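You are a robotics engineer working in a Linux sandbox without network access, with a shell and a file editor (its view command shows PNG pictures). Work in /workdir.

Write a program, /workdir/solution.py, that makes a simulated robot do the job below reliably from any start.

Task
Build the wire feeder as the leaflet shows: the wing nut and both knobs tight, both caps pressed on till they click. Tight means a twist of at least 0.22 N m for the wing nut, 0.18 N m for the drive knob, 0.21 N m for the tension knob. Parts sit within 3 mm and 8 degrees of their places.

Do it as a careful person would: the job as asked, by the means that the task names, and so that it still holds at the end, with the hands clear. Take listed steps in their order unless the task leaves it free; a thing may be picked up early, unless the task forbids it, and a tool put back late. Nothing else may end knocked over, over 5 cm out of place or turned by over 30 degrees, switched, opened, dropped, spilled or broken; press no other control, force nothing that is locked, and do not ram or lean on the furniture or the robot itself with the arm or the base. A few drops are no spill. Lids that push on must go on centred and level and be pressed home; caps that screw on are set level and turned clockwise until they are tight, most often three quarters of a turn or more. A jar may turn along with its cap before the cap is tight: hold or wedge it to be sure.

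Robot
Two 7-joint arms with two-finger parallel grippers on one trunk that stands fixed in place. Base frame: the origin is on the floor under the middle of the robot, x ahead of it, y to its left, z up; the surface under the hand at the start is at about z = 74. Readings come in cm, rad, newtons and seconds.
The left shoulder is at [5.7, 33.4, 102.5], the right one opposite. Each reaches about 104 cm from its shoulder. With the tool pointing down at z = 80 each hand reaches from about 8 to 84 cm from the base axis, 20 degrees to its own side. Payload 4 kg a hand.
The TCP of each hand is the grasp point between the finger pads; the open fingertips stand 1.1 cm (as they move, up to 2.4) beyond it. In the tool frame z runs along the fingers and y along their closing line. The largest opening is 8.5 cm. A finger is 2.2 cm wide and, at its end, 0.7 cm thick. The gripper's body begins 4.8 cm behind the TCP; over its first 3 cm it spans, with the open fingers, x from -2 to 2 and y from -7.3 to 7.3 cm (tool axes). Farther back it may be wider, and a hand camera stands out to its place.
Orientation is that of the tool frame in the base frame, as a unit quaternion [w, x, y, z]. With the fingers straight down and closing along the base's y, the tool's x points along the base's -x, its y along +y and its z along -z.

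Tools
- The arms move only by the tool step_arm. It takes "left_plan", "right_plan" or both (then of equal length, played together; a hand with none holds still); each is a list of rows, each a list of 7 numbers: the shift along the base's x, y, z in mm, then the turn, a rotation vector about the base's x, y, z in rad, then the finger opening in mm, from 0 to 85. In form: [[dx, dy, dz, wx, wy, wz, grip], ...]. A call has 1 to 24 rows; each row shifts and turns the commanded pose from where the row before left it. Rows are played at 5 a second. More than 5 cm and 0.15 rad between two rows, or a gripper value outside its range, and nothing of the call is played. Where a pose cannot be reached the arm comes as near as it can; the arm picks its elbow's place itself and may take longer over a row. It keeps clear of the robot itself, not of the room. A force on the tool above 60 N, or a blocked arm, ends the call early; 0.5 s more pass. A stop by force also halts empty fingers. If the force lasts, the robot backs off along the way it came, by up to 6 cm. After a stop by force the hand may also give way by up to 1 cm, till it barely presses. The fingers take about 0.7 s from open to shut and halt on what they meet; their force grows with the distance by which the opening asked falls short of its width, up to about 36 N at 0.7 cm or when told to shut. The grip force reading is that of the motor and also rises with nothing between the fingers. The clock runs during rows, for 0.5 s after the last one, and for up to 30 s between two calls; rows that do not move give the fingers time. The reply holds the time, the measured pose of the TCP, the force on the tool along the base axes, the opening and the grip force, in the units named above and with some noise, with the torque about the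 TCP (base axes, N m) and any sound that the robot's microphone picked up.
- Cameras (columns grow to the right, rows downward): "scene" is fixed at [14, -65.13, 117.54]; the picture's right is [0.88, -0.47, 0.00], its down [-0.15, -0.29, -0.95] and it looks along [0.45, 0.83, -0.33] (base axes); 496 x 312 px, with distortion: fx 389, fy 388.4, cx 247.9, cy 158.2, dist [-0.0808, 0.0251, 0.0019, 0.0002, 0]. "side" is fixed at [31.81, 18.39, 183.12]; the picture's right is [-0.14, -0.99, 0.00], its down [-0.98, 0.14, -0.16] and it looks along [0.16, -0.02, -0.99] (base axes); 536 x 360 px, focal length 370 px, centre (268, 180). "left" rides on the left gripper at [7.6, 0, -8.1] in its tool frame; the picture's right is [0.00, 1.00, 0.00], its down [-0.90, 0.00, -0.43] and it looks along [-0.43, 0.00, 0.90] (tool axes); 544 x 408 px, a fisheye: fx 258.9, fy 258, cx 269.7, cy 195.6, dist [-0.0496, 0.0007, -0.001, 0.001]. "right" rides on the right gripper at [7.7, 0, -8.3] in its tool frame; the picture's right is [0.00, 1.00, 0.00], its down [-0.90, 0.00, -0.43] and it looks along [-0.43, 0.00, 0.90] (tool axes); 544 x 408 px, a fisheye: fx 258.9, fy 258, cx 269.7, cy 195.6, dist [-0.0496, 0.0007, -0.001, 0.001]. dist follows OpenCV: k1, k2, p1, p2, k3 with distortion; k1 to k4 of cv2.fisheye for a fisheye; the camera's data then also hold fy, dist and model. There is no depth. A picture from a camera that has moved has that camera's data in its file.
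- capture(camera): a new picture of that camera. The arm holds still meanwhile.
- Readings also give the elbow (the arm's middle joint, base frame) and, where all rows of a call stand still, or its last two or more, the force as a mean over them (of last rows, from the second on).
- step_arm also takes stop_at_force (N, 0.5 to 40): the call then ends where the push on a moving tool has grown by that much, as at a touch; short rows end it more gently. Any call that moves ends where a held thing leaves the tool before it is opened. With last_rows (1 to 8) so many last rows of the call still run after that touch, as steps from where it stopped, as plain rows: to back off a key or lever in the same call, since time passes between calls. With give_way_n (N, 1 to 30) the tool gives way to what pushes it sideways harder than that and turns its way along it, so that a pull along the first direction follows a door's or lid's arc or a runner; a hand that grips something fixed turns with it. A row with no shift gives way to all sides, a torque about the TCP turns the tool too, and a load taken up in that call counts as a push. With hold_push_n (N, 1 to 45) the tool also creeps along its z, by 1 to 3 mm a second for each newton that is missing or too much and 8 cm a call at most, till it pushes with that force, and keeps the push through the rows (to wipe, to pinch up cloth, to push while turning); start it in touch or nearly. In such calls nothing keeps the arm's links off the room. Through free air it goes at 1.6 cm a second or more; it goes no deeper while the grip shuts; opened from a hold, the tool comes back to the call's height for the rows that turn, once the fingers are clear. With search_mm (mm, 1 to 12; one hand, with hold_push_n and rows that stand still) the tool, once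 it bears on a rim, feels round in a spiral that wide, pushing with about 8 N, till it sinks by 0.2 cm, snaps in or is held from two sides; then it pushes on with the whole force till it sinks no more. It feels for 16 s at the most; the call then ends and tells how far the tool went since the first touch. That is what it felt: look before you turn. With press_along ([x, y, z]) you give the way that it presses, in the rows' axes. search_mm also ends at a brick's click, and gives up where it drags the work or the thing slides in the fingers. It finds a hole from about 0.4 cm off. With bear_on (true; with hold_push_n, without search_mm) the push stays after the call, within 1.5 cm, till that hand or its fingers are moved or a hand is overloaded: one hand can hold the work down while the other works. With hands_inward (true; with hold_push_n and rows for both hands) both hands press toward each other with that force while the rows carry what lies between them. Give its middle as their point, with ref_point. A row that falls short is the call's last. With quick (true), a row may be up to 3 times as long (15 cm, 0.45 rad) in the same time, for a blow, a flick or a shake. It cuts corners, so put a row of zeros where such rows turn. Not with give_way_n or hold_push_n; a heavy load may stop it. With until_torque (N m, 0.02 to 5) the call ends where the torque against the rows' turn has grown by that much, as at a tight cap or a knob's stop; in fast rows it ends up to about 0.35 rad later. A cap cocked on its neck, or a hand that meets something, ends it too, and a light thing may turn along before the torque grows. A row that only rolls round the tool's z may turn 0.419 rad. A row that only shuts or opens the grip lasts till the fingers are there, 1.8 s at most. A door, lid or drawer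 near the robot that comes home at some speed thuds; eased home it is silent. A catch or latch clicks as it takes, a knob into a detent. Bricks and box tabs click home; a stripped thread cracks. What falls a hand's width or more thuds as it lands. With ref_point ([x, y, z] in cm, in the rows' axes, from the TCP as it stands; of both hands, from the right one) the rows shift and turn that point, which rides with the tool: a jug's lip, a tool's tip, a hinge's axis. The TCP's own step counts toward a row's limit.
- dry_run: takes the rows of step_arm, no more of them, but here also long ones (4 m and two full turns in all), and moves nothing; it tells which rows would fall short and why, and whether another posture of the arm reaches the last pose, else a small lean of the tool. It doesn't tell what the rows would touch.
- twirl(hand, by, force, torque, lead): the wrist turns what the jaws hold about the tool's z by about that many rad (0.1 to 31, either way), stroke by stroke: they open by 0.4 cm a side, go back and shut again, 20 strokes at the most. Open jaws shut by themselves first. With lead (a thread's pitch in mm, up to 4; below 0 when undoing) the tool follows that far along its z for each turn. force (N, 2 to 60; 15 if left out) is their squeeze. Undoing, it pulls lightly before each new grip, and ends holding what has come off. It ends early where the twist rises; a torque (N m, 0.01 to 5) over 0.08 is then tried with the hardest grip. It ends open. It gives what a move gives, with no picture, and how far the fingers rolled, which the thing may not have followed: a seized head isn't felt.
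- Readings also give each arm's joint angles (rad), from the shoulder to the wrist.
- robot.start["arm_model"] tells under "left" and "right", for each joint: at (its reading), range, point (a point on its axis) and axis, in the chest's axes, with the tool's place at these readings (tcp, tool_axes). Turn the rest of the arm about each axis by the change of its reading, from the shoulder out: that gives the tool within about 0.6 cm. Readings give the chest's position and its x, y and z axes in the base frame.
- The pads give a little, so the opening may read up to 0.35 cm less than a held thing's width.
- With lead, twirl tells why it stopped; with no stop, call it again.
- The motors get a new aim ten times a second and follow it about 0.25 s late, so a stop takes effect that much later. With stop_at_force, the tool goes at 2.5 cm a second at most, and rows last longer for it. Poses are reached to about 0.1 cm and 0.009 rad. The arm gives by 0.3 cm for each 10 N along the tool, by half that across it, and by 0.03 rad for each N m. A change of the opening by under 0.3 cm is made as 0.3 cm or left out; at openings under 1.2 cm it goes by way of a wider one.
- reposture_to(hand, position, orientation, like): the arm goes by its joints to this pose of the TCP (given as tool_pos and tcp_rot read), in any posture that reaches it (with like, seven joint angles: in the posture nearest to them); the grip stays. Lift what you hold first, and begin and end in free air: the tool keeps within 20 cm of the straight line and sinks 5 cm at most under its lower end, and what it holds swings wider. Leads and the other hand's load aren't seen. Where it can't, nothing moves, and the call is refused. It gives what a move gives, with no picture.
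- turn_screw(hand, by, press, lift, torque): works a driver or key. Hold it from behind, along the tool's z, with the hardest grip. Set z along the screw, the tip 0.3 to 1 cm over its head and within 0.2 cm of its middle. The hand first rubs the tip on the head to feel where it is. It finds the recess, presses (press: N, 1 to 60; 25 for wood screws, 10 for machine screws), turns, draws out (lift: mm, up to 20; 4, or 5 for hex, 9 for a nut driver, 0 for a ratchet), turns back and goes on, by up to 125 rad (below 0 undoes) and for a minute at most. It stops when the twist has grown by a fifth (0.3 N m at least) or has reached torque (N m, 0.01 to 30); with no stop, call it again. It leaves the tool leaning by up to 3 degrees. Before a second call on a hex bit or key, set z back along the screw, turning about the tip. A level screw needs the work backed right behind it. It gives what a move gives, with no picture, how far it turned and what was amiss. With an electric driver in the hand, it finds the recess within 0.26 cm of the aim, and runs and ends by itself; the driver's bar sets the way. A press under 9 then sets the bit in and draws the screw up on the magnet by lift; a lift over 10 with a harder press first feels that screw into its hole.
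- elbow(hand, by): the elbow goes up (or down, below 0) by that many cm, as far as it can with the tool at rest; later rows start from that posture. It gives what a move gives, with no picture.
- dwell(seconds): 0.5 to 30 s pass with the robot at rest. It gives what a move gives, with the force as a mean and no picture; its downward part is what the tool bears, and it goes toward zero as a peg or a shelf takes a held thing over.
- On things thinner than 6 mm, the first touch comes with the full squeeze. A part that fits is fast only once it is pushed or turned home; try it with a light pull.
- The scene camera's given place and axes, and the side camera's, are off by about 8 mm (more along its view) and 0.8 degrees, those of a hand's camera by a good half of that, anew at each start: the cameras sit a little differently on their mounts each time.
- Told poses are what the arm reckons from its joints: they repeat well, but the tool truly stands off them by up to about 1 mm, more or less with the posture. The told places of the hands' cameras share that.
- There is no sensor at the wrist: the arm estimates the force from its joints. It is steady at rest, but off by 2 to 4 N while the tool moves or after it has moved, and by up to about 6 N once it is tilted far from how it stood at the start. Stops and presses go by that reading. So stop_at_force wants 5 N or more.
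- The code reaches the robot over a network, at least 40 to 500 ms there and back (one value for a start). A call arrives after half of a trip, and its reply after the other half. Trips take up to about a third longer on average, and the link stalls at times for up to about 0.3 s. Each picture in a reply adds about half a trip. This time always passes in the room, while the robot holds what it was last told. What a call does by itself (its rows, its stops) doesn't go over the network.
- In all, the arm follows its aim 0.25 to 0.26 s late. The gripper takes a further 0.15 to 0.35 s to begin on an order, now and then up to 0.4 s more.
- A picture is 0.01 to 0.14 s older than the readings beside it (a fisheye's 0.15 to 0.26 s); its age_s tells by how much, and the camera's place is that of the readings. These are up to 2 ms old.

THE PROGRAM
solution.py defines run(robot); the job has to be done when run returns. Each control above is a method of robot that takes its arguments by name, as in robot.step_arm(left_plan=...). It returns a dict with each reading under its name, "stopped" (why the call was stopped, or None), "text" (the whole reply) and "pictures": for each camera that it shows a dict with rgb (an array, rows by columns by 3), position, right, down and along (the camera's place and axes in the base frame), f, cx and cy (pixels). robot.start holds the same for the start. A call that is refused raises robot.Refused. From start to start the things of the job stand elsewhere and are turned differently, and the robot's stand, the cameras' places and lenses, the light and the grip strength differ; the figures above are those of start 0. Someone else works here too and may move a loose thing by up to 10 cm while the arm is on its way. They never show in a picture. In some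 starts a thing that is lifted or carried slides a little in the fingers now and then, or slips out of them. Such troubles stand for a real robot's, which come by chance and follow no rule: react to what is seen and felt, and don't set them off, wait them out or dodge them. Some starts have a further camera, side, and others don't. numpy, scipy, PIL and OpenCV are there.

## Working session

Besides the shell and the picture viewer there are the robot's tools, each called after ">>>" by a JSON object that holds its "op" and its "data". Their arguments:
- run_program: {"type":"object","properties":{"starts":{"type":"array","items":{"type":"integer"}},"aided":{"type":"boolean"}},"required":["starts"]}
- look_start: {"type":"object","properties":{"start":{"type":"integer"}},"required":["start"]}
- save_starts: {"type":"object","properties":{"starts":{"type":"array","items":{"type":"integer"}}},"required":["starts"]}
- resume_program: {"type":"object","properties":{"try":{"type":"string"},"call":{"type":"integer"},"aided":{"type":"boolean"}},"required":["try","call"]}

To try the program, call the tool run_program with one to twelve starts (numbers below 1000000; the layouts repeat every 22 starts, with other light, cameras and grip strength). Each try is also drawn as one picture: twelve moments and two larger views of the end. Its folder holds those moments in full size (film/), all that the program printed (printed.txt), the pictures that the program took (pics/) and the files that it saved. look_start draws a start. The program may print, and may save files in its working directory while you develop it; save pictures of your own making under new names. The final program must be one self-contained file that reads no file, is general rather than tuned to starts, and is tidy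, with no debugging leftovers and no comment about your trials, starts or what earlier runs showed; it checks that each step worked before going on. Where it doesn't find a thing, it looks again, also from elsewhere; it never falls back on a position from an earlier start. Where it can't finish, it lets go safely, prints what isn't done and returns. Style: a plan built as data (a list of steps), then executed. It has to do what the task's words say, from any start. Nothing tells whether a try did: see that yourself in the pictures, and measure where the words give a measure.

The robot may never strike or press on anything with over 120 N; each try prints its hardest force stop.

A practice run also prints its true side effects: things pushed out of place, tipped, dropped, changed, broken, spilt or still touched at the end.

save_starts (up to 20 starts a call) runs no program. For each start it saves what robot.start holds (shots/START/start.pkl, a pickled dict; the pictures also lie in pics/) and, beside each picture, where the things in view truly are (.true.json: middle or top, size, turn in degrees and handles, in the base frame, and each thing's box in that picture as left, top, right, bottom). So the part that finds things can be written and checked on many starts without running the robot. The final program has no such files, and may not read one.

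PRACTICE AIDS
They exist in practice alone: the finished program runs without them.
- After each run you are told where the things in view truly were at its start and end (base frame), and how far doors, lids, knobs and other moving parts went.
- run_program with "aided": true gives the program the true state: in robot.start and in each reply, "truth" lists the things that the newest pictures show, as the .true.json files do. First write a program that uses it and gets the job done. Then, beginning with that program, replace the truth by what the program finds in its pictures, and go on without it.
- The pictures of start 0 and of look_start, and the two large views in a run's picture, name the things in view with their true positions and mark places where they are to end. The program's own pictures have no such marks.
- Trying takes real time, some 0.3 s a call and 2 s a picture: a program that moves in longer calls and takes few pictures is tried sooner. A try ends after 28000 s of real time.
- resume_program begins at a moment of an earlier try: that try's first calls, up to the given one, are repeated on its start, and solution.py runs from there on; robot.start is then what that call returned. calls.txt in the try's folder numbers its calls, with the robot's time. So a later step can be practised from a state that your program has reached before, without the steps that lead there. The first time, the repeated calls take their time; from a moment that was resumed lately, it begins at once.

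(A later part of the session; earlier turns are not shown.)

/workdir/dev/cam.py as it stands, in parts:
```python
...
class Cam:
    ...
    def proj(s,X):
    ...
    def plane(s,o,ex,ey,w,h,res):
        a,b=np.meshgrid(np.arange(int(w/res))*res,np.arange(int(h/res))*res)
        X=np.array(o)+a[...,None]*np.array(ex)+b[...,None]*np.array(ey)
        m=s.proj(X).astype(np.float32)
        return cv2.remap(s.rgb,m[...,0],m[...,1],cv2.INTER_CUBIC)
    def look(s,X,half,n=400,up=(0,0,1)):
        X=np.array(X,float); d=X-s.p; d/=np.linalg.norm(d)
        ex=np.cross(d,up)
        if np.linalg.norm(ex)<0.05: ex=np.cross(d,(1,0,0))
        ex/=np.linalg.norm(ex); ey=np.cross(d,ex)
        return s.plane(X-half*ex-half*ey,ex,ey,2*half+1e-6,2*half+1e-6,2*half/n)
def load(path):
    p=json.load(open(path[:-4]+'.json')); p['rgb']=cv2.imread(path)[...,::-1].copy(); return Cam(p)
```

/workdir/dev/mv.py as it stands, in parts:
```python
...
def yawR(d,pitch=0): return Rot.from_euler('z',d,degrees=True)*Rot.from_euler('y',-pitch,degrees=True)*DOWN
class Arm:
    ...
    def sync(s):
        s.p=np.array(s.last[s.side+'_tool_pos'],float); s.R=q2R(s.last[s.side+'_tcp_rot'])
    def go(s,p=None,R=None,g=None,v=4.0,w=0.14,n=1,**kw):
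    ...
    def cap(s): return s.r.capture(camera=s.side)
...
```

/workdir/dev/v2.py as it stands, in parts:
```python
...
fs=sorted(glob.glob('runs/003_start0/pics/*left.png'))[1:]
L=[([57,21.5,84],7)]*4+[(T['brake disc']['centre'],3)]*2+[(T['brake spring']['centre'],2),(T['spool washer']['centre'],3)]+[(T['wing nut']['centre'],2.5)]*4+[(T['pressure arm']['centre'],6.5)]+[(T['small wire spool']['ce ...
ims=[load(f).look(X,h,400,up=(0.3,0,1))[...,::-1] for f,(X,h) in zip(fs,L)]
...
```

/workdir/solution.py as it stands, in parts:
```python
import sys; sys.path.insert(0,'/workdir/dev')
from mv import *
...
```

View /tmp/a.png

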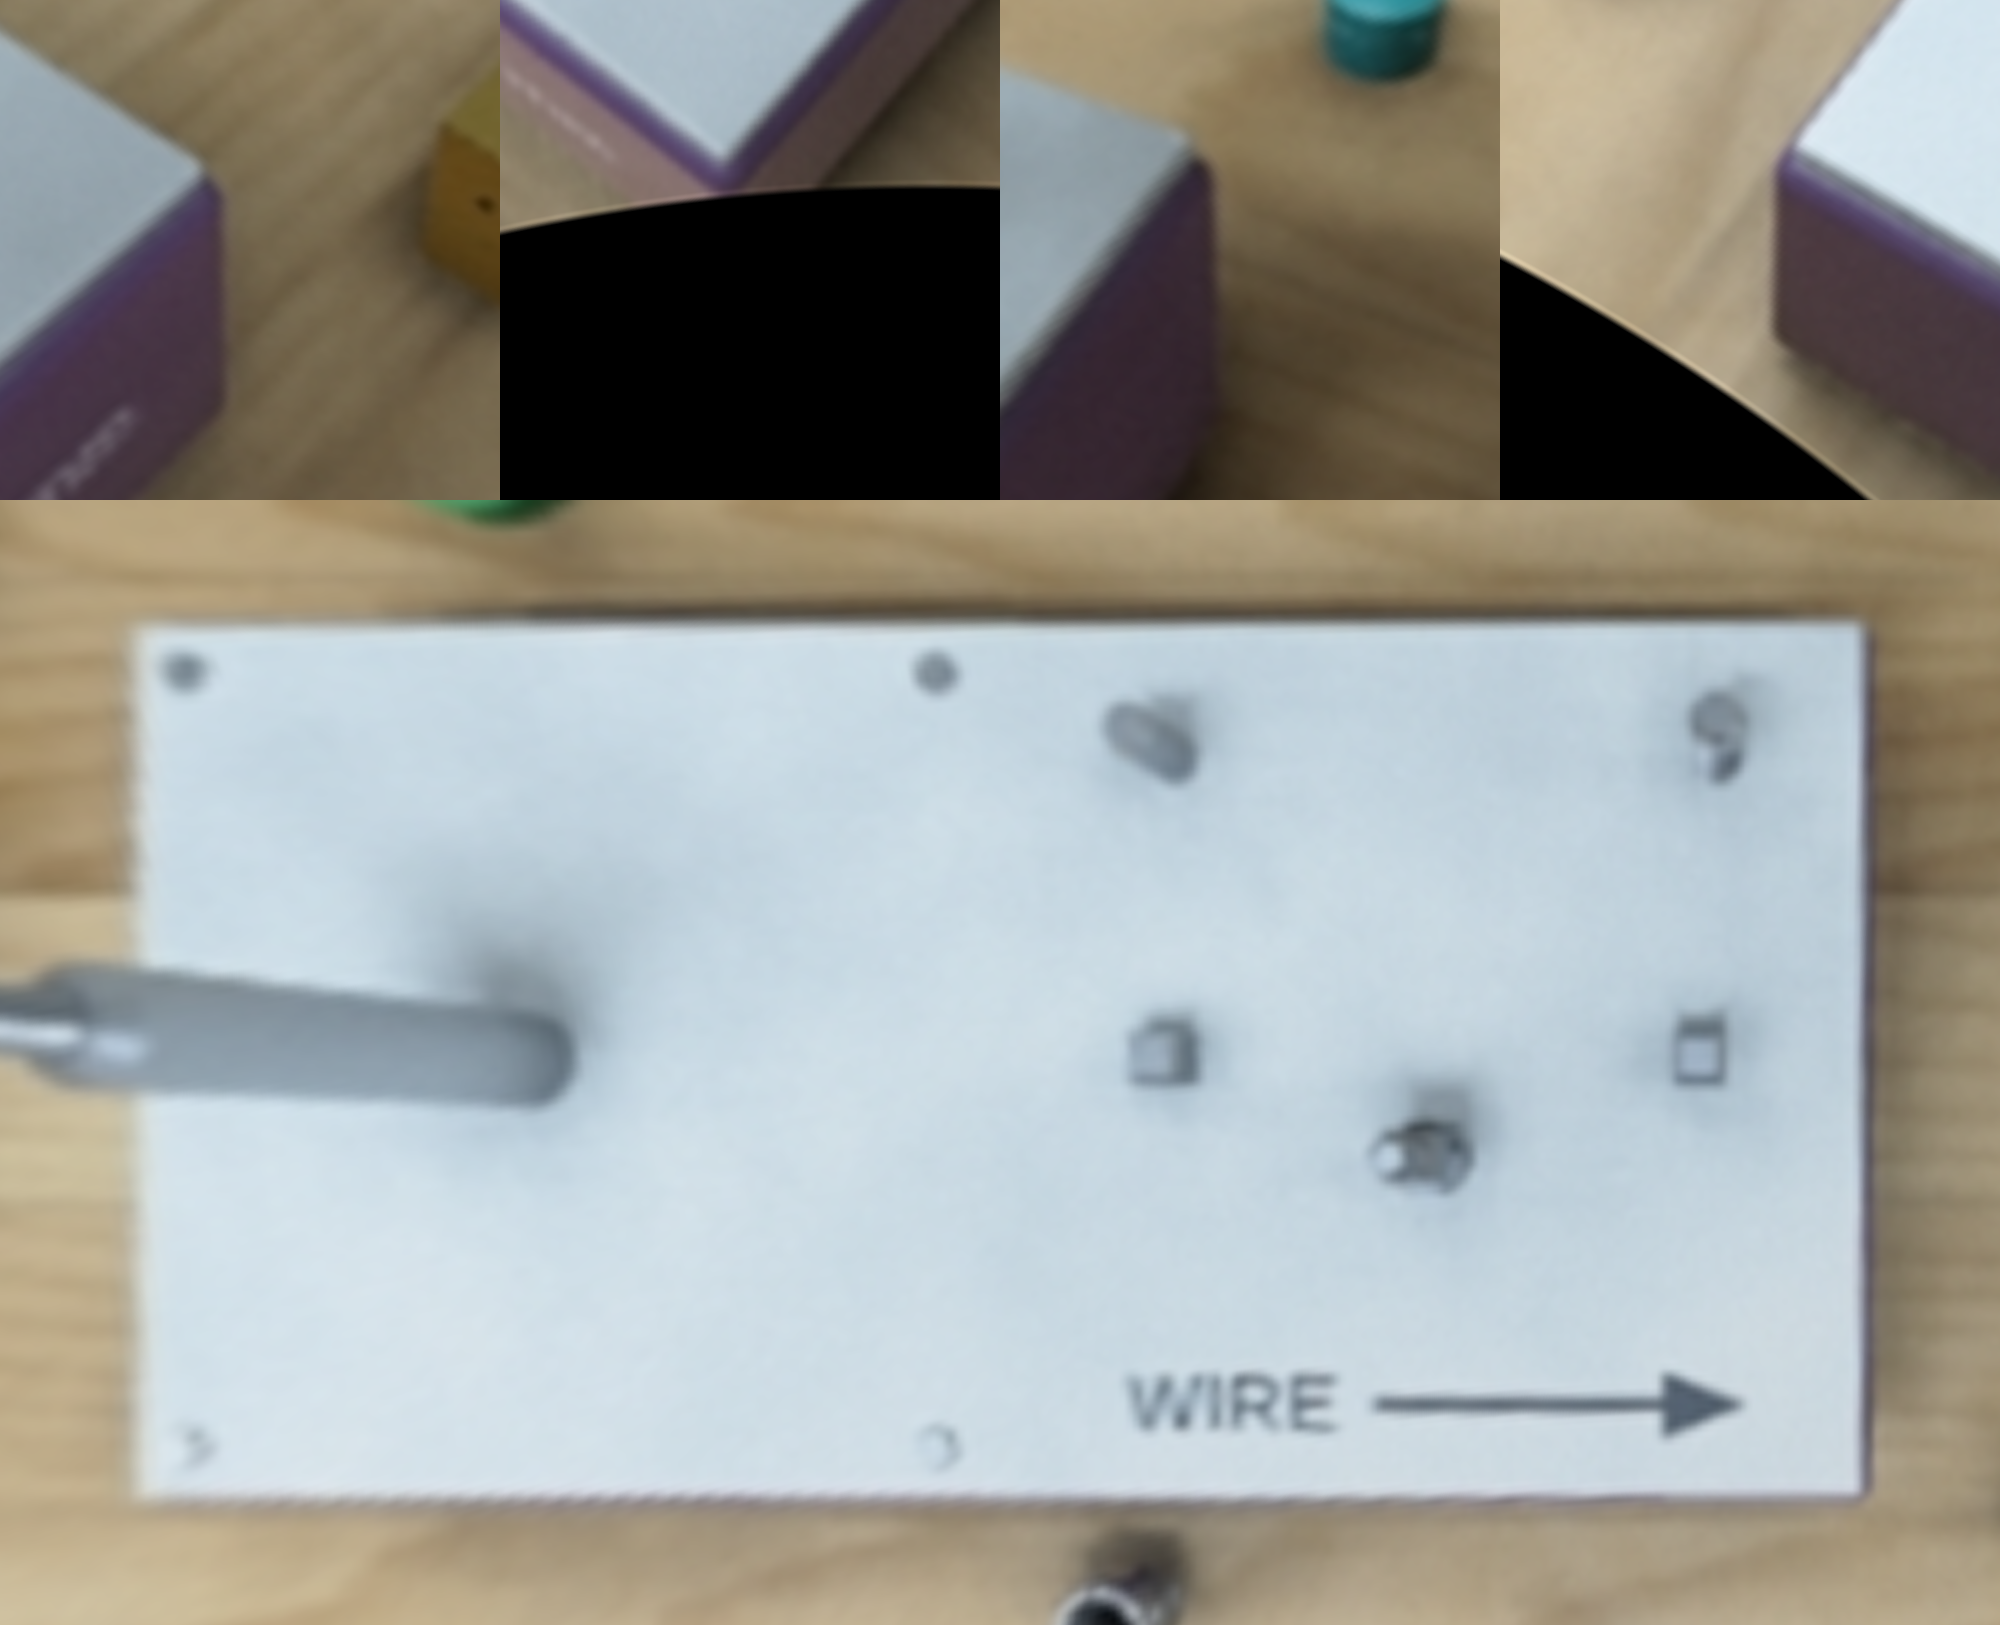

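```bash
cd /workdir; cat > dev/geo.py <<'E'
import sys,glob,pickle,copy; sys.path.insert(0,'/workdir/dev')
from cam import *
from scipy.spatial.transform import Rotation as Rot
from scipy.optimize import least_squares
from scipy.ndimage import gaussian_filter1d
np.set_printoptions(precision=3,suppress=True,linewidth=170)
def adj(c,d):
    c=copy.copy(c); c.p=c.p+d[:3]@c.R; c.R=Rot.from_rotvec(d[3:6]).as_matrix()@c.R; return c
def lin(c):
    if not hasattr(c,'L'): c.L=((c.rgb/255.)**GAMMA*255).astype(np.float32)
    return c.L
GAMMA=2.2
def edges(c,P,T,k):
    u=c.proj(P); t=c.proj(P+T*.01)-u; t/=np.linalg.norm(t,axis=1,keepdims=True)+1e-12
    n=np.c_[t[:,1],-t[:,0]]
    s=np.arange(-k-2,k+2.01,.25); prof=0
    for o in (-1,0,1):
        q=(u[:,None]+t[:,None]*o+n[:,None]*s[None,:,None]).astype(np.float32)
        prof=prof+cv2.remap(lin(c),q[...,0],q[...,1],cv2.INTER_CUBIC)/3
    g=np.linalg.norm(gaussian_filter1d(prof,2,axis=1,order=1)*4,axis=2)
    i=g[:,8:-8].argmax(1)+8; r=np.arange(len(i))
    a0,a1,a2=g[r,i-1],g[r,i],g[r,i+1]
    off=s[i]+.25*np.clip((a0-a2)/(2*(a0-2*a1+a2)-1e-9),-1,1)
    ok=(a1>5)&(a1>=a0)&(a1>=a2)&(np.hypot(u[:,0]-c.cx,u[:,1]-c.cy)<255)&(u[:,1]>5)&(u[:,1]<330)
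    return u+n*off[:,None],n,ok,prof,i
def line(a,b,n):
    a=np.array(a,float);b=np.array(b,float); t=(np.arange(n)+.5)/n
    return a+t[:,None]*(b-a),np.tile((b-a)/np.linalg.norm(b-a),(n,1))
def cat(L): return np.vstack([l[0] for l in L]),np.vstack([l[1] for l in L])
def circle(x,y,z,r,a0=0,a1=2*np.pi,n=24):
    a=a0+(a1-a0)*(np.arange(n)+.5)/n
    return np.c_[x+r*np.cos(a),y+r*np.sin(a),z+0*a],np.c_[-np.sin(a),np.cos(a),0*a]
def sil(C,x,y,r,z0,z1,n=8):
    a=np.arctan2(C[1]-y,C[0]-x); d=np.hypot(C[1]-y,C[0]-x); h=np.arccos(min(1,r/d))
    return cat([line([x+r*np.cos(b),y+r*np.sin(b),z0],[x+r*np.cos(b),y+r*np.sin(b),z1],n) for b in(a-h,a+h)])
def front(C,x,y,z,r,back=False):
    a=np.arctan2(C[1]-y,C[0]-x)+np.pi*back; return circle(x,y,z,r,a-1.3,a+1.3,10)
def plate(a=13.8,b=7.0,z=78,x=57,y=14):
    c=[[x-b,y-a,z],[x+b,y-a,z],[x+b,y+a,z],[x-b,y+a,z]]
    return cat([line(np.array(c[i])*.96+np.array(c[(i+1)%4])*.04,np.array(c[i])*.04+np.array(c[(i+1)%4])*.96,(20,40)[i%2]) for i in range(4)])
def pedges(c,P,T,k):
    m,n,ok,prof,i=edges(c,P,T,k); r=np.arange(len(i))
    a,b=prof[r,i-8],prof[r,i+8]
    return m,n,ok&(np.maximum(a.min(1),b.min(1))>40)&(np.minimum(a.max(1),b.max(1))>8)
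def onplate(c):
    P,T=plate(); d=np.zeros(6)
    def mv(d):
        cc=copy.copy(c); cc.p=c.p+d[:3]; cc.R=c.R@Rot.from_rotvec(d[3:]).as_matrix().T; return cc
    for k in (4,2,1.5):
        m,n,ok=pedges(mv(d),P,T,k)
        d=least_squares(lambda d:np.r_[((mv(d).proj(P)-m)*n).sum(1)[ok],d[:3]*2,d[3:]*500],d,loss='soft_l1',f_scale=.2).x
    return mv(d),d
def fit(cs,model,x,ks=(4,3,2,1.5,1.5),prior=0.05):
    x0=np.array(x,float); x=x0.copy()
    for k in ks:
        M=[edges(c,*model(c.p,x),k)[:3] for c in cs]
        res=lambda x:np.concatenate([((c.proj(model(c.p,x)[0])-m)*n).sum(1)[ok] for c,(m,n,ok) in zip(cs,M)]+[(x-x0)*prior])
        x=least_squares(res,x,loss='cauchy',f_scale=.3).x
    return x,np.median(abs(res(x)))
def draw(c,X,half,P,n=400,up=(0.3,0,1)):
    im=np.ascontiguousarray(c.look(X,half,n,up)[:n,:n,::-1])
    X=np.array(X,float); d=X-c.p; D=np.linalg.norm(d); d/=D
    ex=np.cross(d,up)
    if np.linalg.norm(ex)<0.05: ex=np.cross(d,(1,0,0))
    ex/=np.linalg.norm(ex); ey=np.cross(d,ex)
    if P is not None:
      Q=P-c.p; Q=Q*D/(Q@d)[:,None]
      for a,b in zip(Q@ex,Q@ey): cv2.circle(im,(int(round((a/half+1)*n/2)),int(round((b/half+1)*n/2))),1,(255,0,255),-1)
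    return im
def sheet(ims,w,f='/tmp/a.png'):
    ims=list(ims); ims+=[ims[0]*0]*(-len(ims)%w)
    cv2.imwrite(f,np.vstack([np.hstack(ims[i:i+w]) for i in range(0,len(ims),w)]))
E
cat > dev/cal2.py <<'E'
import sys; sys.path.insert(0,'dev')
from geo import *
import geo
old=pickle.load(open('dev/cal0.pkl','rb')); out={}
for geo.GAMMA in (1,1.6,2.2):
  for side in('right','left'):
    cs=[load(f) for f in sorted(glob.glob(f'runs/004_start0/pics/*{side}.png'))[:12]]
    x=np.r_[old[side][:6],13.8,7,57,14]
    for k in (3,2,2):
        P,T=plate(x[6],x[7],78,x[8],x[9]); M=[pedges(adj(c,x),P,T,k) for c in cs]
        def res(x):
            P,_=plate(x[6],x[7],78,x[8],x[9]); return np.concatenate([((adj(c,x).proj(P)-m)*n).sum(1)[ok] for c,(m,n,ok) in zip(cs,M)])
        x=least_squares(res,x,loss='soft_l1',f_scale=.3).x; r=res(x)
    print(geo.GAMMA,side,x,np.median(abs(r)),len(r)); out[side]=x
pickle.dump(out,open('dev/cal1.pkl','wb'))
E
python3 dev/cal2.py
cat > dev/pins.py <<'E'
import sys; sys.path.insert(0,'dev')
from geo import *
cal=pickle.load(open('dev/cal1.pkl','rb'))
def L(f): return adj(load(f),cal['left' if 'left' in f else 'right'])
fs=sorted(glob.glob('runs/003_start0/pics/*right.png'))[1:13]
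cs=[]
for f in fs:
    c,d=onplate(L(f)); cs.append(c); print(d[:3]*10,d[3:]*1000)
fl=sorted(glob.glob('runs/003_start0/pics/*left.png'))[1:5]+sorted(glob.glob('runs/004_start0/pics/*left.png'))[1:12]
cl=[onplate(L(f))[0] for f in fl]
ims=[]
pin=lambda C,x:cat([sil(C,x[0],x[1],x[2],78.1,x[3]-.3),front(C,x[0],x[1],x[3],x[2]*.9,True),front(C,x[0],x[1],78,x[2])])
for x in ([61.9,11.2,.4,80.2],[61.9,2.5,.4,80.6]):
    x,r=fit(cs,pin,x); print('pin',x,r); ims+=[draw(cs[i],[x[0],x[1],79.3],2,pin(cs[i].p,x)[0],330) for i in (1,2,9)]
def peg(C,x):
    a=x[2]; c=[[x[0]-a,x[1]-a,x[3]],[x[0]+a,x[1]-a,x[3]],[x[0]+a,x[1]+a,x[3]],[x[0]-a,x[1]+a,x[3]]]
    return cat([line(c[i],c[(i+1)%4],5) for i in range(4)])
for x in ([57,11.2,.4,78.7],[57,2.8,.4,78.7]):
    x,r=fit(cs,peg,x); print('peg',x,r); ims+=[draw(cs[i],[x[0],x[1],78.5],1.5,peg(cs[i].p,x)[0],330) for i in (1,2,9)]
sh=lambda C,x:cat([sil(C,x[0],x[1],x[2],78.1,78.9,4),front(C,x[0],x[1],78,x[2]),sil(C,x[0],x[1],x[3],80.4,81.2),front(C,x[0],x[1],x[4],x[3]*.9,True)])
x,r=fit([cs[i] for i in (1,2,3,7,8,9)],sh,[55.5,7,.6,.3,81.6]); print('shaft',x,r); ims+=[draw(cs[i],[x[0],x[1],79.8],2.4,np.vstack([sh(cs[i].p,x)[0],circle(x[0],x[1],79,.6)[0],circle(x[0],x[1],80.2,.56)[0]]),330) for i in (1,2,9)]
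sp=lambda C,x:cat([sil(C,x[0],x[1],x[2],78.3,84,12),front(C,x[0],x[1],78,x[2]),sil(C,x[0],x[1],x[3],85.5,89.5,12),front(C,x[0],x[1],x[4],x[3]*.9,True)])
x,r=fit(cl[1:],sp,[57,21.6,.8,.4,90]); print('spindle',x,r); ims+=[draw(cl[i],[x[0],x[1],84],6.5,np.vstack([sp(cl[i].p,x)[0],circle(x[0],x[1],84.6,.8)[0]]),330) for i in (1,2,3)]
sheet(ims,6)
E
python3 dev/pins.py
```

```text
1 right [ 0.246 -0.021  0.398  0.002 -0.005  0.006 13.889  7.035 57.033 14.115] 0.2215389074125758 1329
1 left [-0.445  0.275 -0.69   0.009  0.002 -0.003 13.854  7.04  57.052 14.125] 0.2192845539237232 1408
1.6 right [ 0.252 -0.03   0.421  0.002 -0.005  0.005 13.856  7.015 57.029 14.101] 0.21059086223312493 1324
1.6 left [-0.447  0.264 -0.675  0.009  0.002 -0.003 13.837  7.023 57.046 14.124] 0.2192363135081954 1407
2.2 right [ 0.256 -0.035  0.438  0.002 -0.005  0.005 13.832  6.998 57.027 14.092] 0.2034402688118681 1311
2.2 left [-0.447  0.259 -0.662  0.009  0.002 -0.003 13.822  7.007 57.041 14.123] 0.21672737960422467 1402
[-0.302 -0.177 -0.271] [-2.926 -0.008  0.104]
[-3.322 -0.252 -1.818] [0.351 1.627 0.002]
[-2.619 -2.26  -2.387] [-0.404  0.041  0.238]
[-0.568 -4.944 -1.735] [1.045 0.622 1.364]
[-0.788 -4.479 -1.926] [-0.162  0.262  1.803]
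[-0.492 -0.573 -0.181] [ 0.067  0.004 -0.875]
[-0.186 -0.814 -0.66 ] [-0.279  0.088  0.192]
[-3.392  0.063 -1.666] [ 0.247 -0.177 -0.039]
[-2.847 -3.25  -2.173] [ 1.923 -0.016 -0.036]
[-0.766 -4.404 -1.654] [0.91  0.016 3.258]
[-1.12  -4.391 -1.782] [0.505 0.103 2.299]
[ 0.299 -0.323  0.324] [ 0.082 -0.014 -0.212]
pin [61.848 11.225  0.399 79.872] 0.2267666740573706
pin [61.85   2.48   0.374 80.401] 0.3396777351296926
peg [56.993 11.2    0.405 78.848] 0.2640759872721869
peg [56.999  2.772  0.411 78.826] 0.1959110387865027
shaft [55.447  7.     0.581  0.29  81.883] 0.34672629590944254
spindle [57.022 21.497  0.761  0.383 89.96 ] 0.2261687063746017
```

View /tmp/a.png

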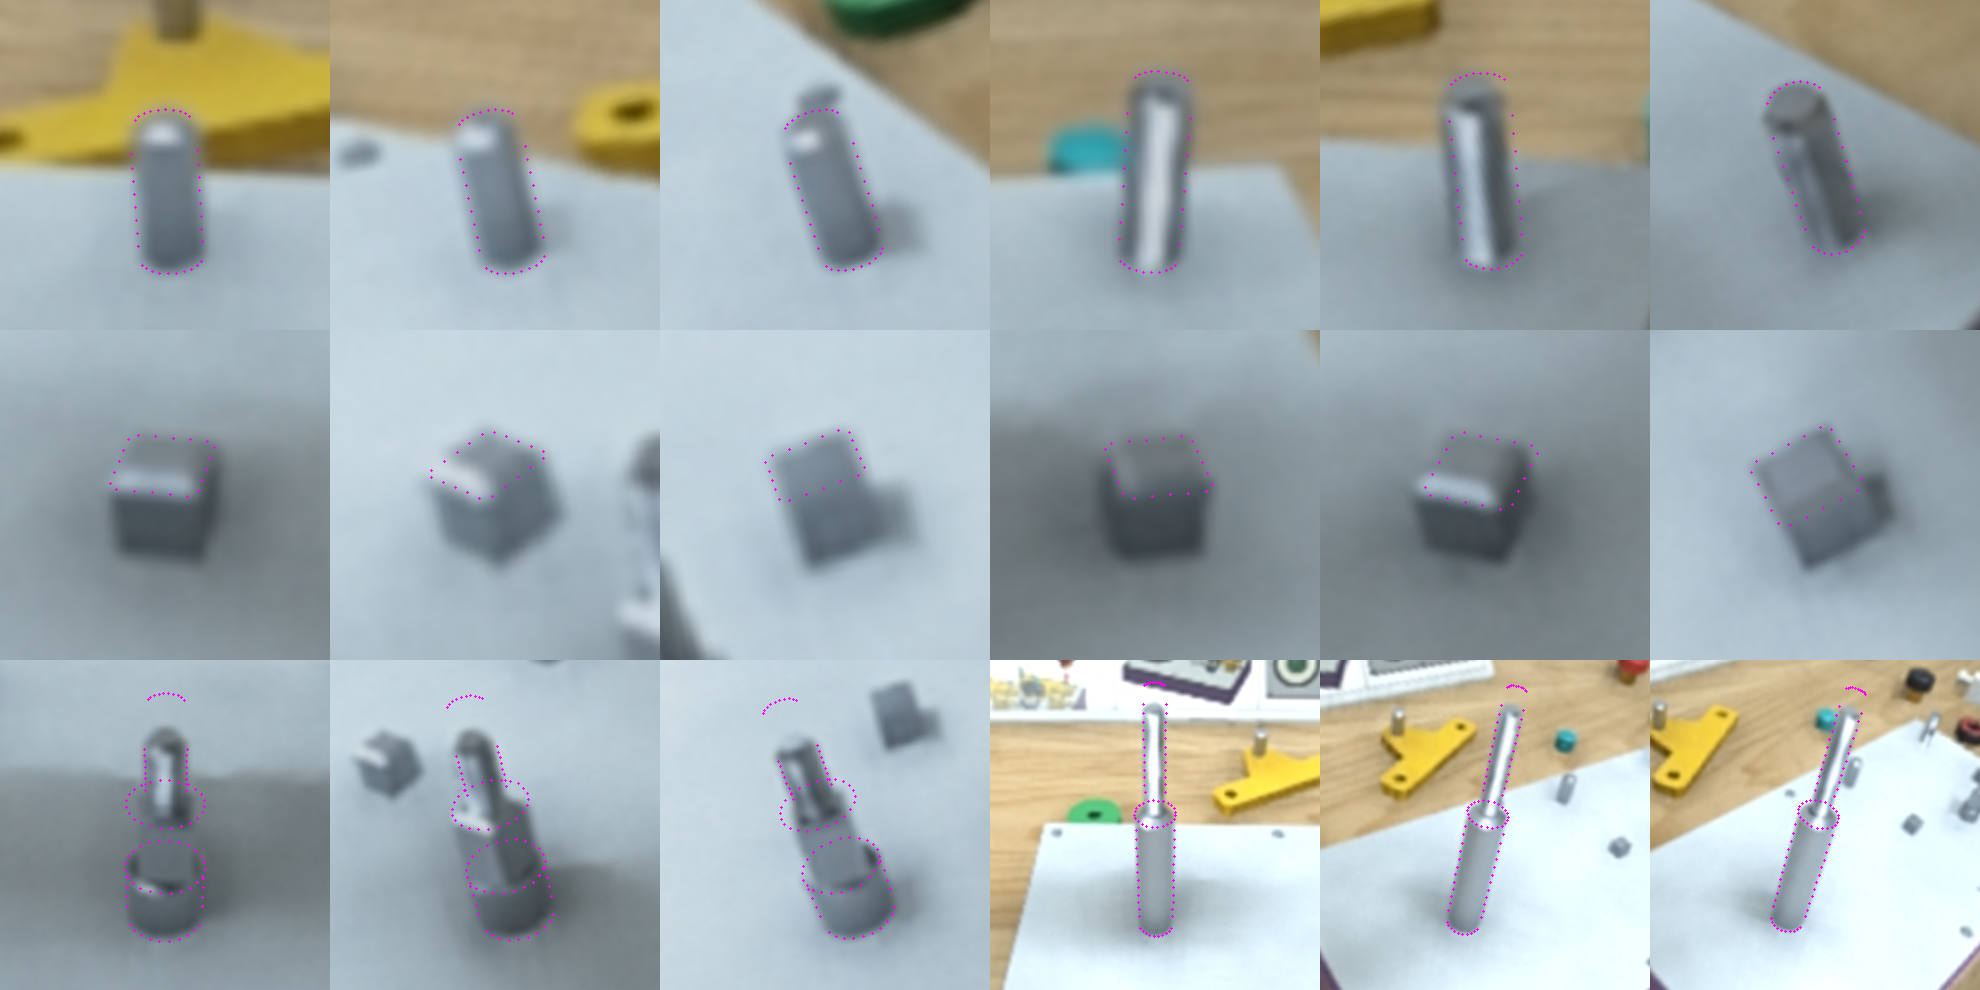

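```bash
cd /workdir; sed -i 's/z=78,x=57/z=78.5,x=57/' dev/geo.py; sed -i 's/x\[7\],78,/x[7],78.5,/g; s/in (1,1.6,2.2)/in (2.2,)/; s/x=np.r_\[old\[side\]\[:6\],13.8,7,57,14\]/x=np.r_[old[side][:6]+[0,-.21,-.45,0,0,0],13.8,7,57,14]/' dev/cal2.py; python3 dev/cal2.py; cat > dev/parts.py <<'E'
import sys; sys.path.insert(0,'dev')
from geo import *
cal=pickle.load(open('dev/cal1.pkl','rb'))
def L(f): return adj(load(f),cal['left' if 'left' in f else 'right'])
T={t['name']:t for t in json.load(open('shots/0/pics/000_right.true.json'))['things']}
fr=sorted(glob.glob('runs/003_start0/pics/*right.png'))
fl=sorted(glob.glob('runs/003_start0/pics/*left.png'))[1:]
def grid(c,o,ex,ey,half,n=640,step=.5):
    ex=np.array(ex,float);ey=np.array(ey,float);o=np.array(o,float)
    im=np.ascontiguousarray(c.plane(o-half*ex+half*ey,ex,-ey,2*half+1e-6,2*half+1e-6,2*half/n)[:n,:n,::-1])
    for v in np.arange(-int(half/step),int(half/step)+1)*step:
        q=int(round((v/half+1)*n/2))
        if q>=n: continue
        col=(255,0,255) if abs(v)<1e-6 else (255,0,0) if abs(v-round(v))<1e-6 else (255,200,0)
        im[::6,q]=col; im[q,::6]=col
    return im
def top(c,n,z,half,step=.5):
    t=T[n]; a=np.radians(t['yaw']); return grid(c,[*t['centre'][:2],z],[np.cos(a),np.sin(a),0],[-np.sin(a),np.cos(a),0],half,step=step)
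if __name__=='__main__':
    for f in fr[1:13]: print(onplate(L(f))[1][:3]*10)
    f4=sorted(glob.glob('runs/004_start0/pics/*right.png'))
    ims=[top(L(fr[13]),'outlet guide',76.6,2.5),top(L(fr[19]),'inlet guide',76.6,2.5),top(L(fr[15]),'drive roll',75.2,2),
      top(L(fl[8]),'wing nut',75.0,2.2),top(L(fl[12]),'pressure arm',75,6),top(L(fl[13]),'small wire spool',79.8,6)]
    sheet(ims,3)
    ims=[]
    for i,n,h in((14,'outlet guide',2.5),(22,'drive knob',2),(24,'tension knob',2),(26,'roller cap',1.5),(28,'pivot cap',1.5)):
        c=L(fr[i]); ims.append(grid(c,[*T[n]['centre'][:2],75],[0,-1,0],[0,0,1],h+.5))
    ims.append(grid(L(fl[14]),[*T['small wire spool']['centre'][:2],77],[0,-1,0],[0,0,1],6))
    sheet(ims,3,'/tmp/b.png')
E
python3 dev/parts.py
```

```text
2.2 right [ 0.255  0.179 -0.013  0.002 -0.005  0.005 13.832  6.998 57.027 14.091] 0.20308213292854665 1308
2.2 left [-0.445  0.472 -1.112  0.009  0.002 -0.003 13.821  7.007 57.041 14.123] 0.21691553917912187 1401
[-0.307 -0.173 -0.269]
[-0.454 -0.249 -0.915]
[-0.499 -1.619 -1.448]
[ 0.116 -2.157 -0.837]
[-0.092 -1.711 -1.027]
[-0.489 -0.549 -0.178]
[-0.201 -0.804 -0.658]
[-0.598  0.093 -0.737]
[-0.832 -1.261 -1.289]
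[ 0.163 -1.698 -0.745]
[-0.18  -1.686 -0.881]
[ 0.314 -0.289  0.328]
```

View /tmp/a.png

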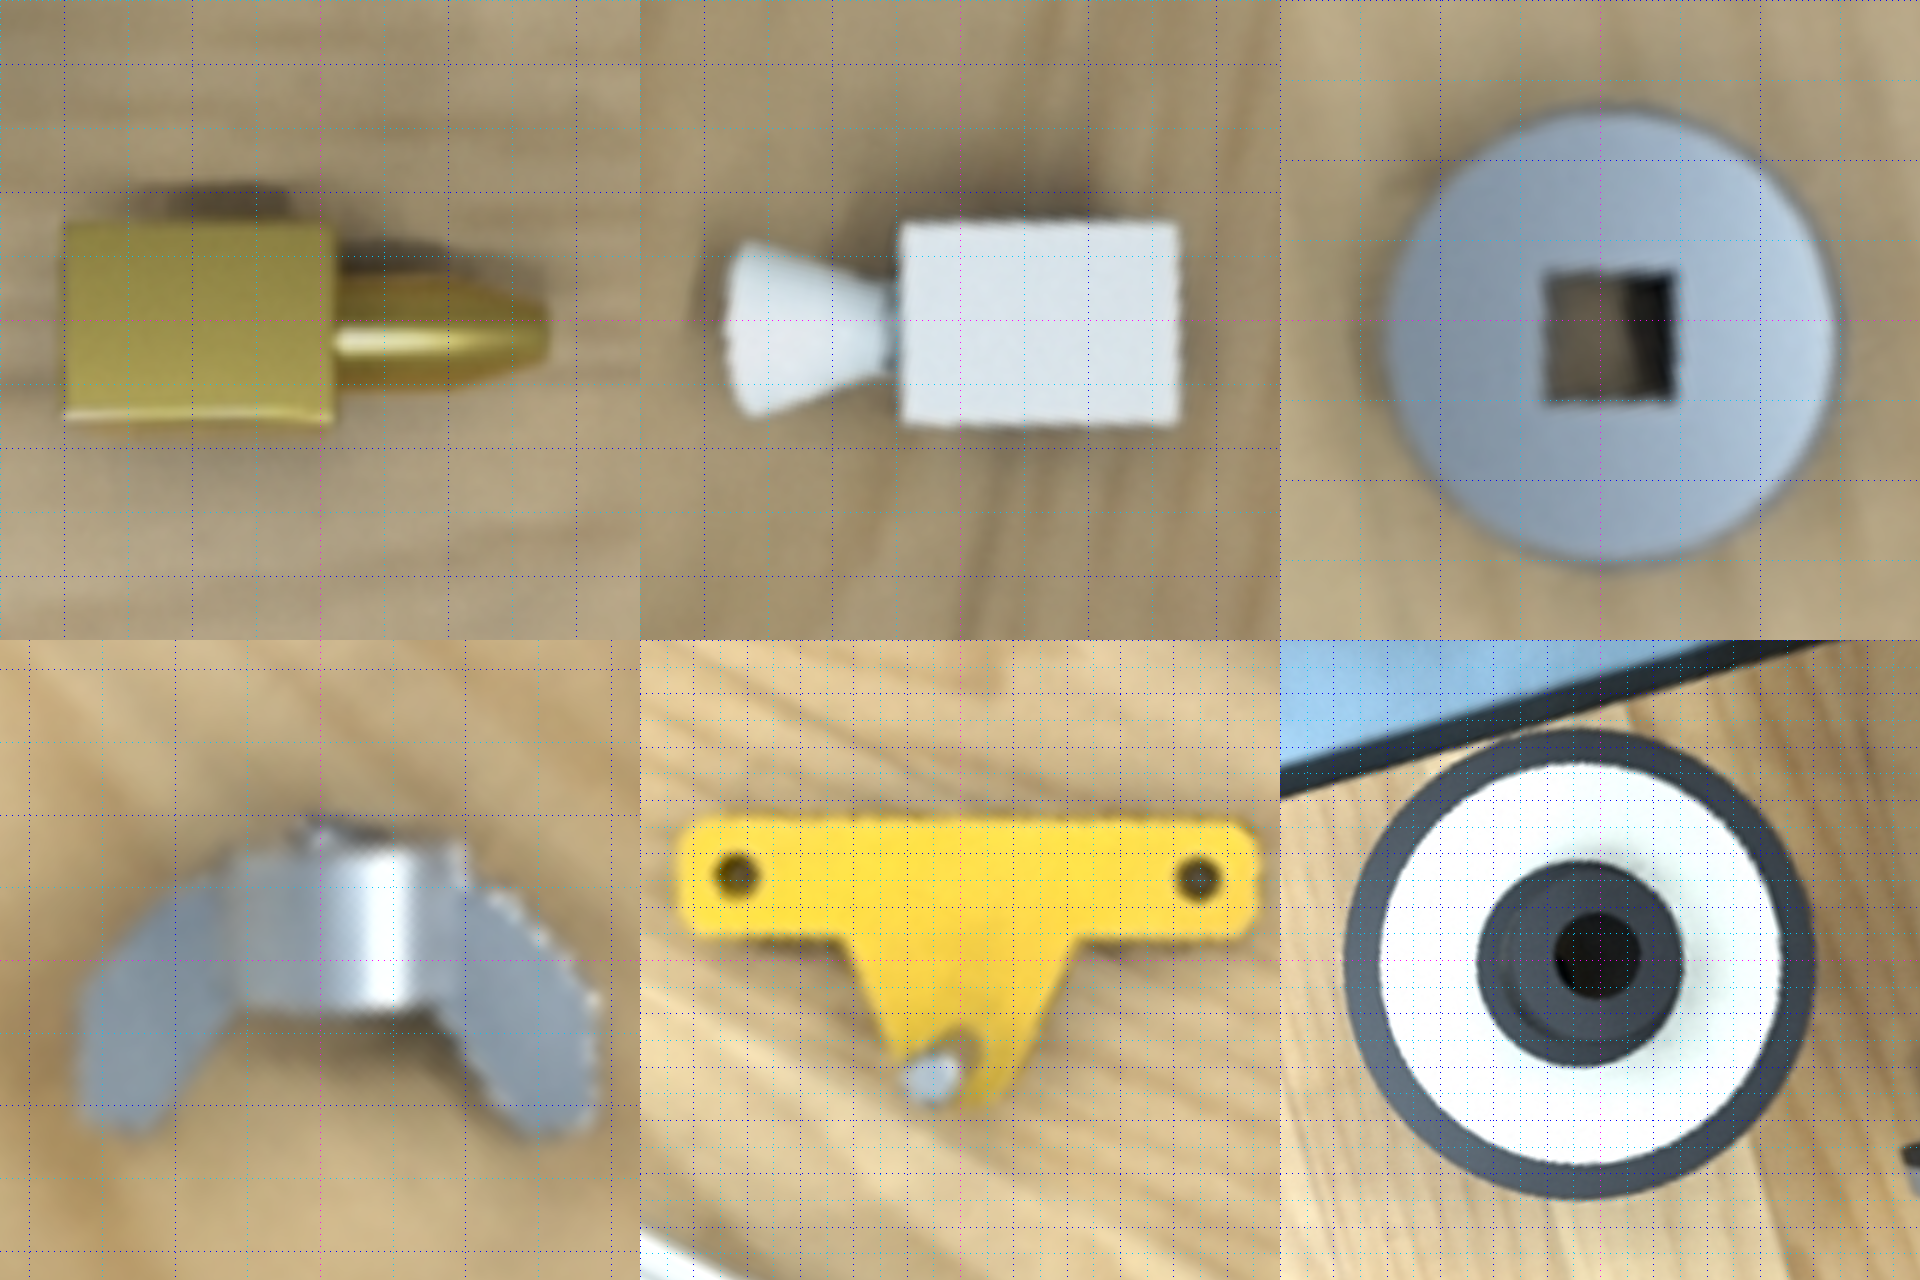

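View /tmp/b.png

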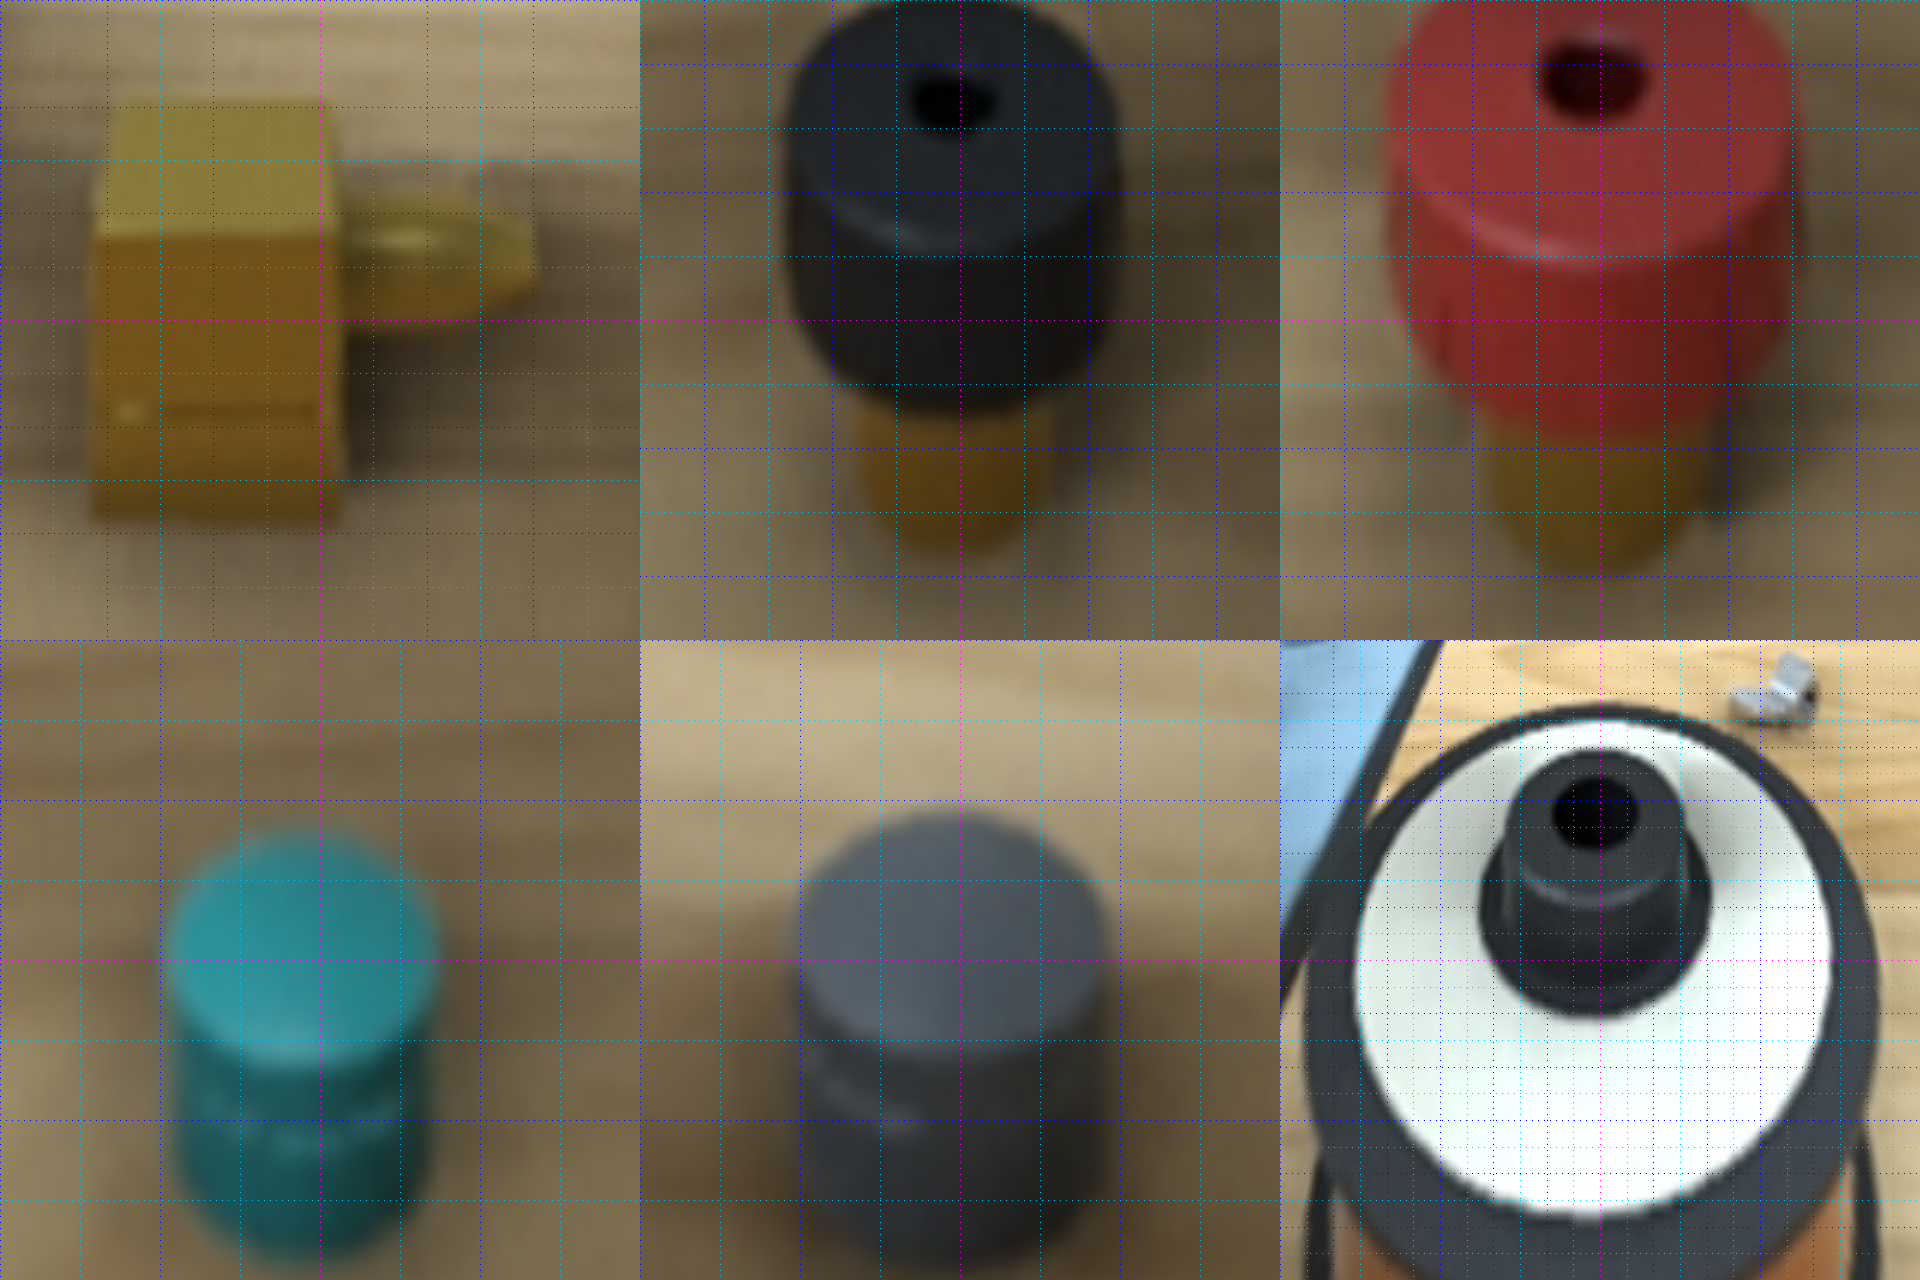

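```bash
cd /workdir; cat >> dev/mv.py <<'E'

def ext(w): return np.sqrt(5.71**2-(w/2-.55)**2)-4.35+1.1
STD=('clock','left_','right_','chest','left joints','right joints')
def say(A,tag):
    r=A.last; s=A.side
    extra=[l for l in r['text'].split('\n') if not l.startswith(STD)]
    print(f"{r['clock']:.1f} {tag}",r[s+'_tool_pos'],'F',r[s+'_ft_force'],'T',r[s+'_wrist_torque'],'w',r[s+'_width'],r[s+'_grip_force'],'j7',r[s+'_joint angles'][6],extra)
def still(A,n=3,**kw):
    A.last=A.r.step_arm(**{A.side+'_plan':[[0,0,0,0,0,0,A.g]]*n},**kw); return A.last
def truth(A,n):
    r=A.cap()
    for t in r['truth']:
        if t['name']==n: print('  truth',n,t['centre'],t['yaw'],t['tilt']); return t
    print('  truth',n,'not seen')
E
cat > solution.py <<'E'
import sys; sys.path.insert(0,'/workdir/dev')
from mv import *
def run(robot):
    T={t['name']:t for t in robot.start['truth']}
    L=Arm(robot,'left'); R=Arm(robot,'right')
    R.go([45,-35,105])
    sp=np.array([57,21.5])+[.03,.1]
    def put(n,w,tip,rest,yaw=0,yaw2=0):
        c=np.array(T[n]['centre'][:2])+[.03,.1]; e=ext(w)
        L.go([*c,98],yawR(yaw),g=w*10+14); L.go([*c,74+tip+e+3]); L.go([*c,74+tip+e],v=1); say(L,n+' down')
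        L.go(g=0); say(L,'shut'); L.go([*c,98]); say(L,'up'); truth(L,n)
        L.go([*sp,98],yawR(yaw2)); L.go([*sp,90.5+tip+e],v=2); still(L); say(L,'hover'); truth(L,n)
        L.go([*sp,rest+tip+e-.2],v=.4,stop_at_force=6); say(L,'in'); 
        if L.p[2]>rest+tip+e+.3:
            still(L,2,hold_push_n=8,search_mm=4); L.sync(); say(L,'search')
            L.go([*L.p[:2],rest+tip+e-.2],v=.4,stop_at_force=6); say(L,'in')
        truth(L,n)
        L.go(g=w*10+10); say(L,'open'); L.go([*L.p[:2],98]); truth(L,n)
    put('brake disc',4.4,.15,84.4)
    put('small wire spool',3.4,4.45,79.5)
    put('spool washer',3.6,.15,85.3)
    put('brake spring',1.75,.5,86.3,yaw=90)
E
```

```text
(no output)
```

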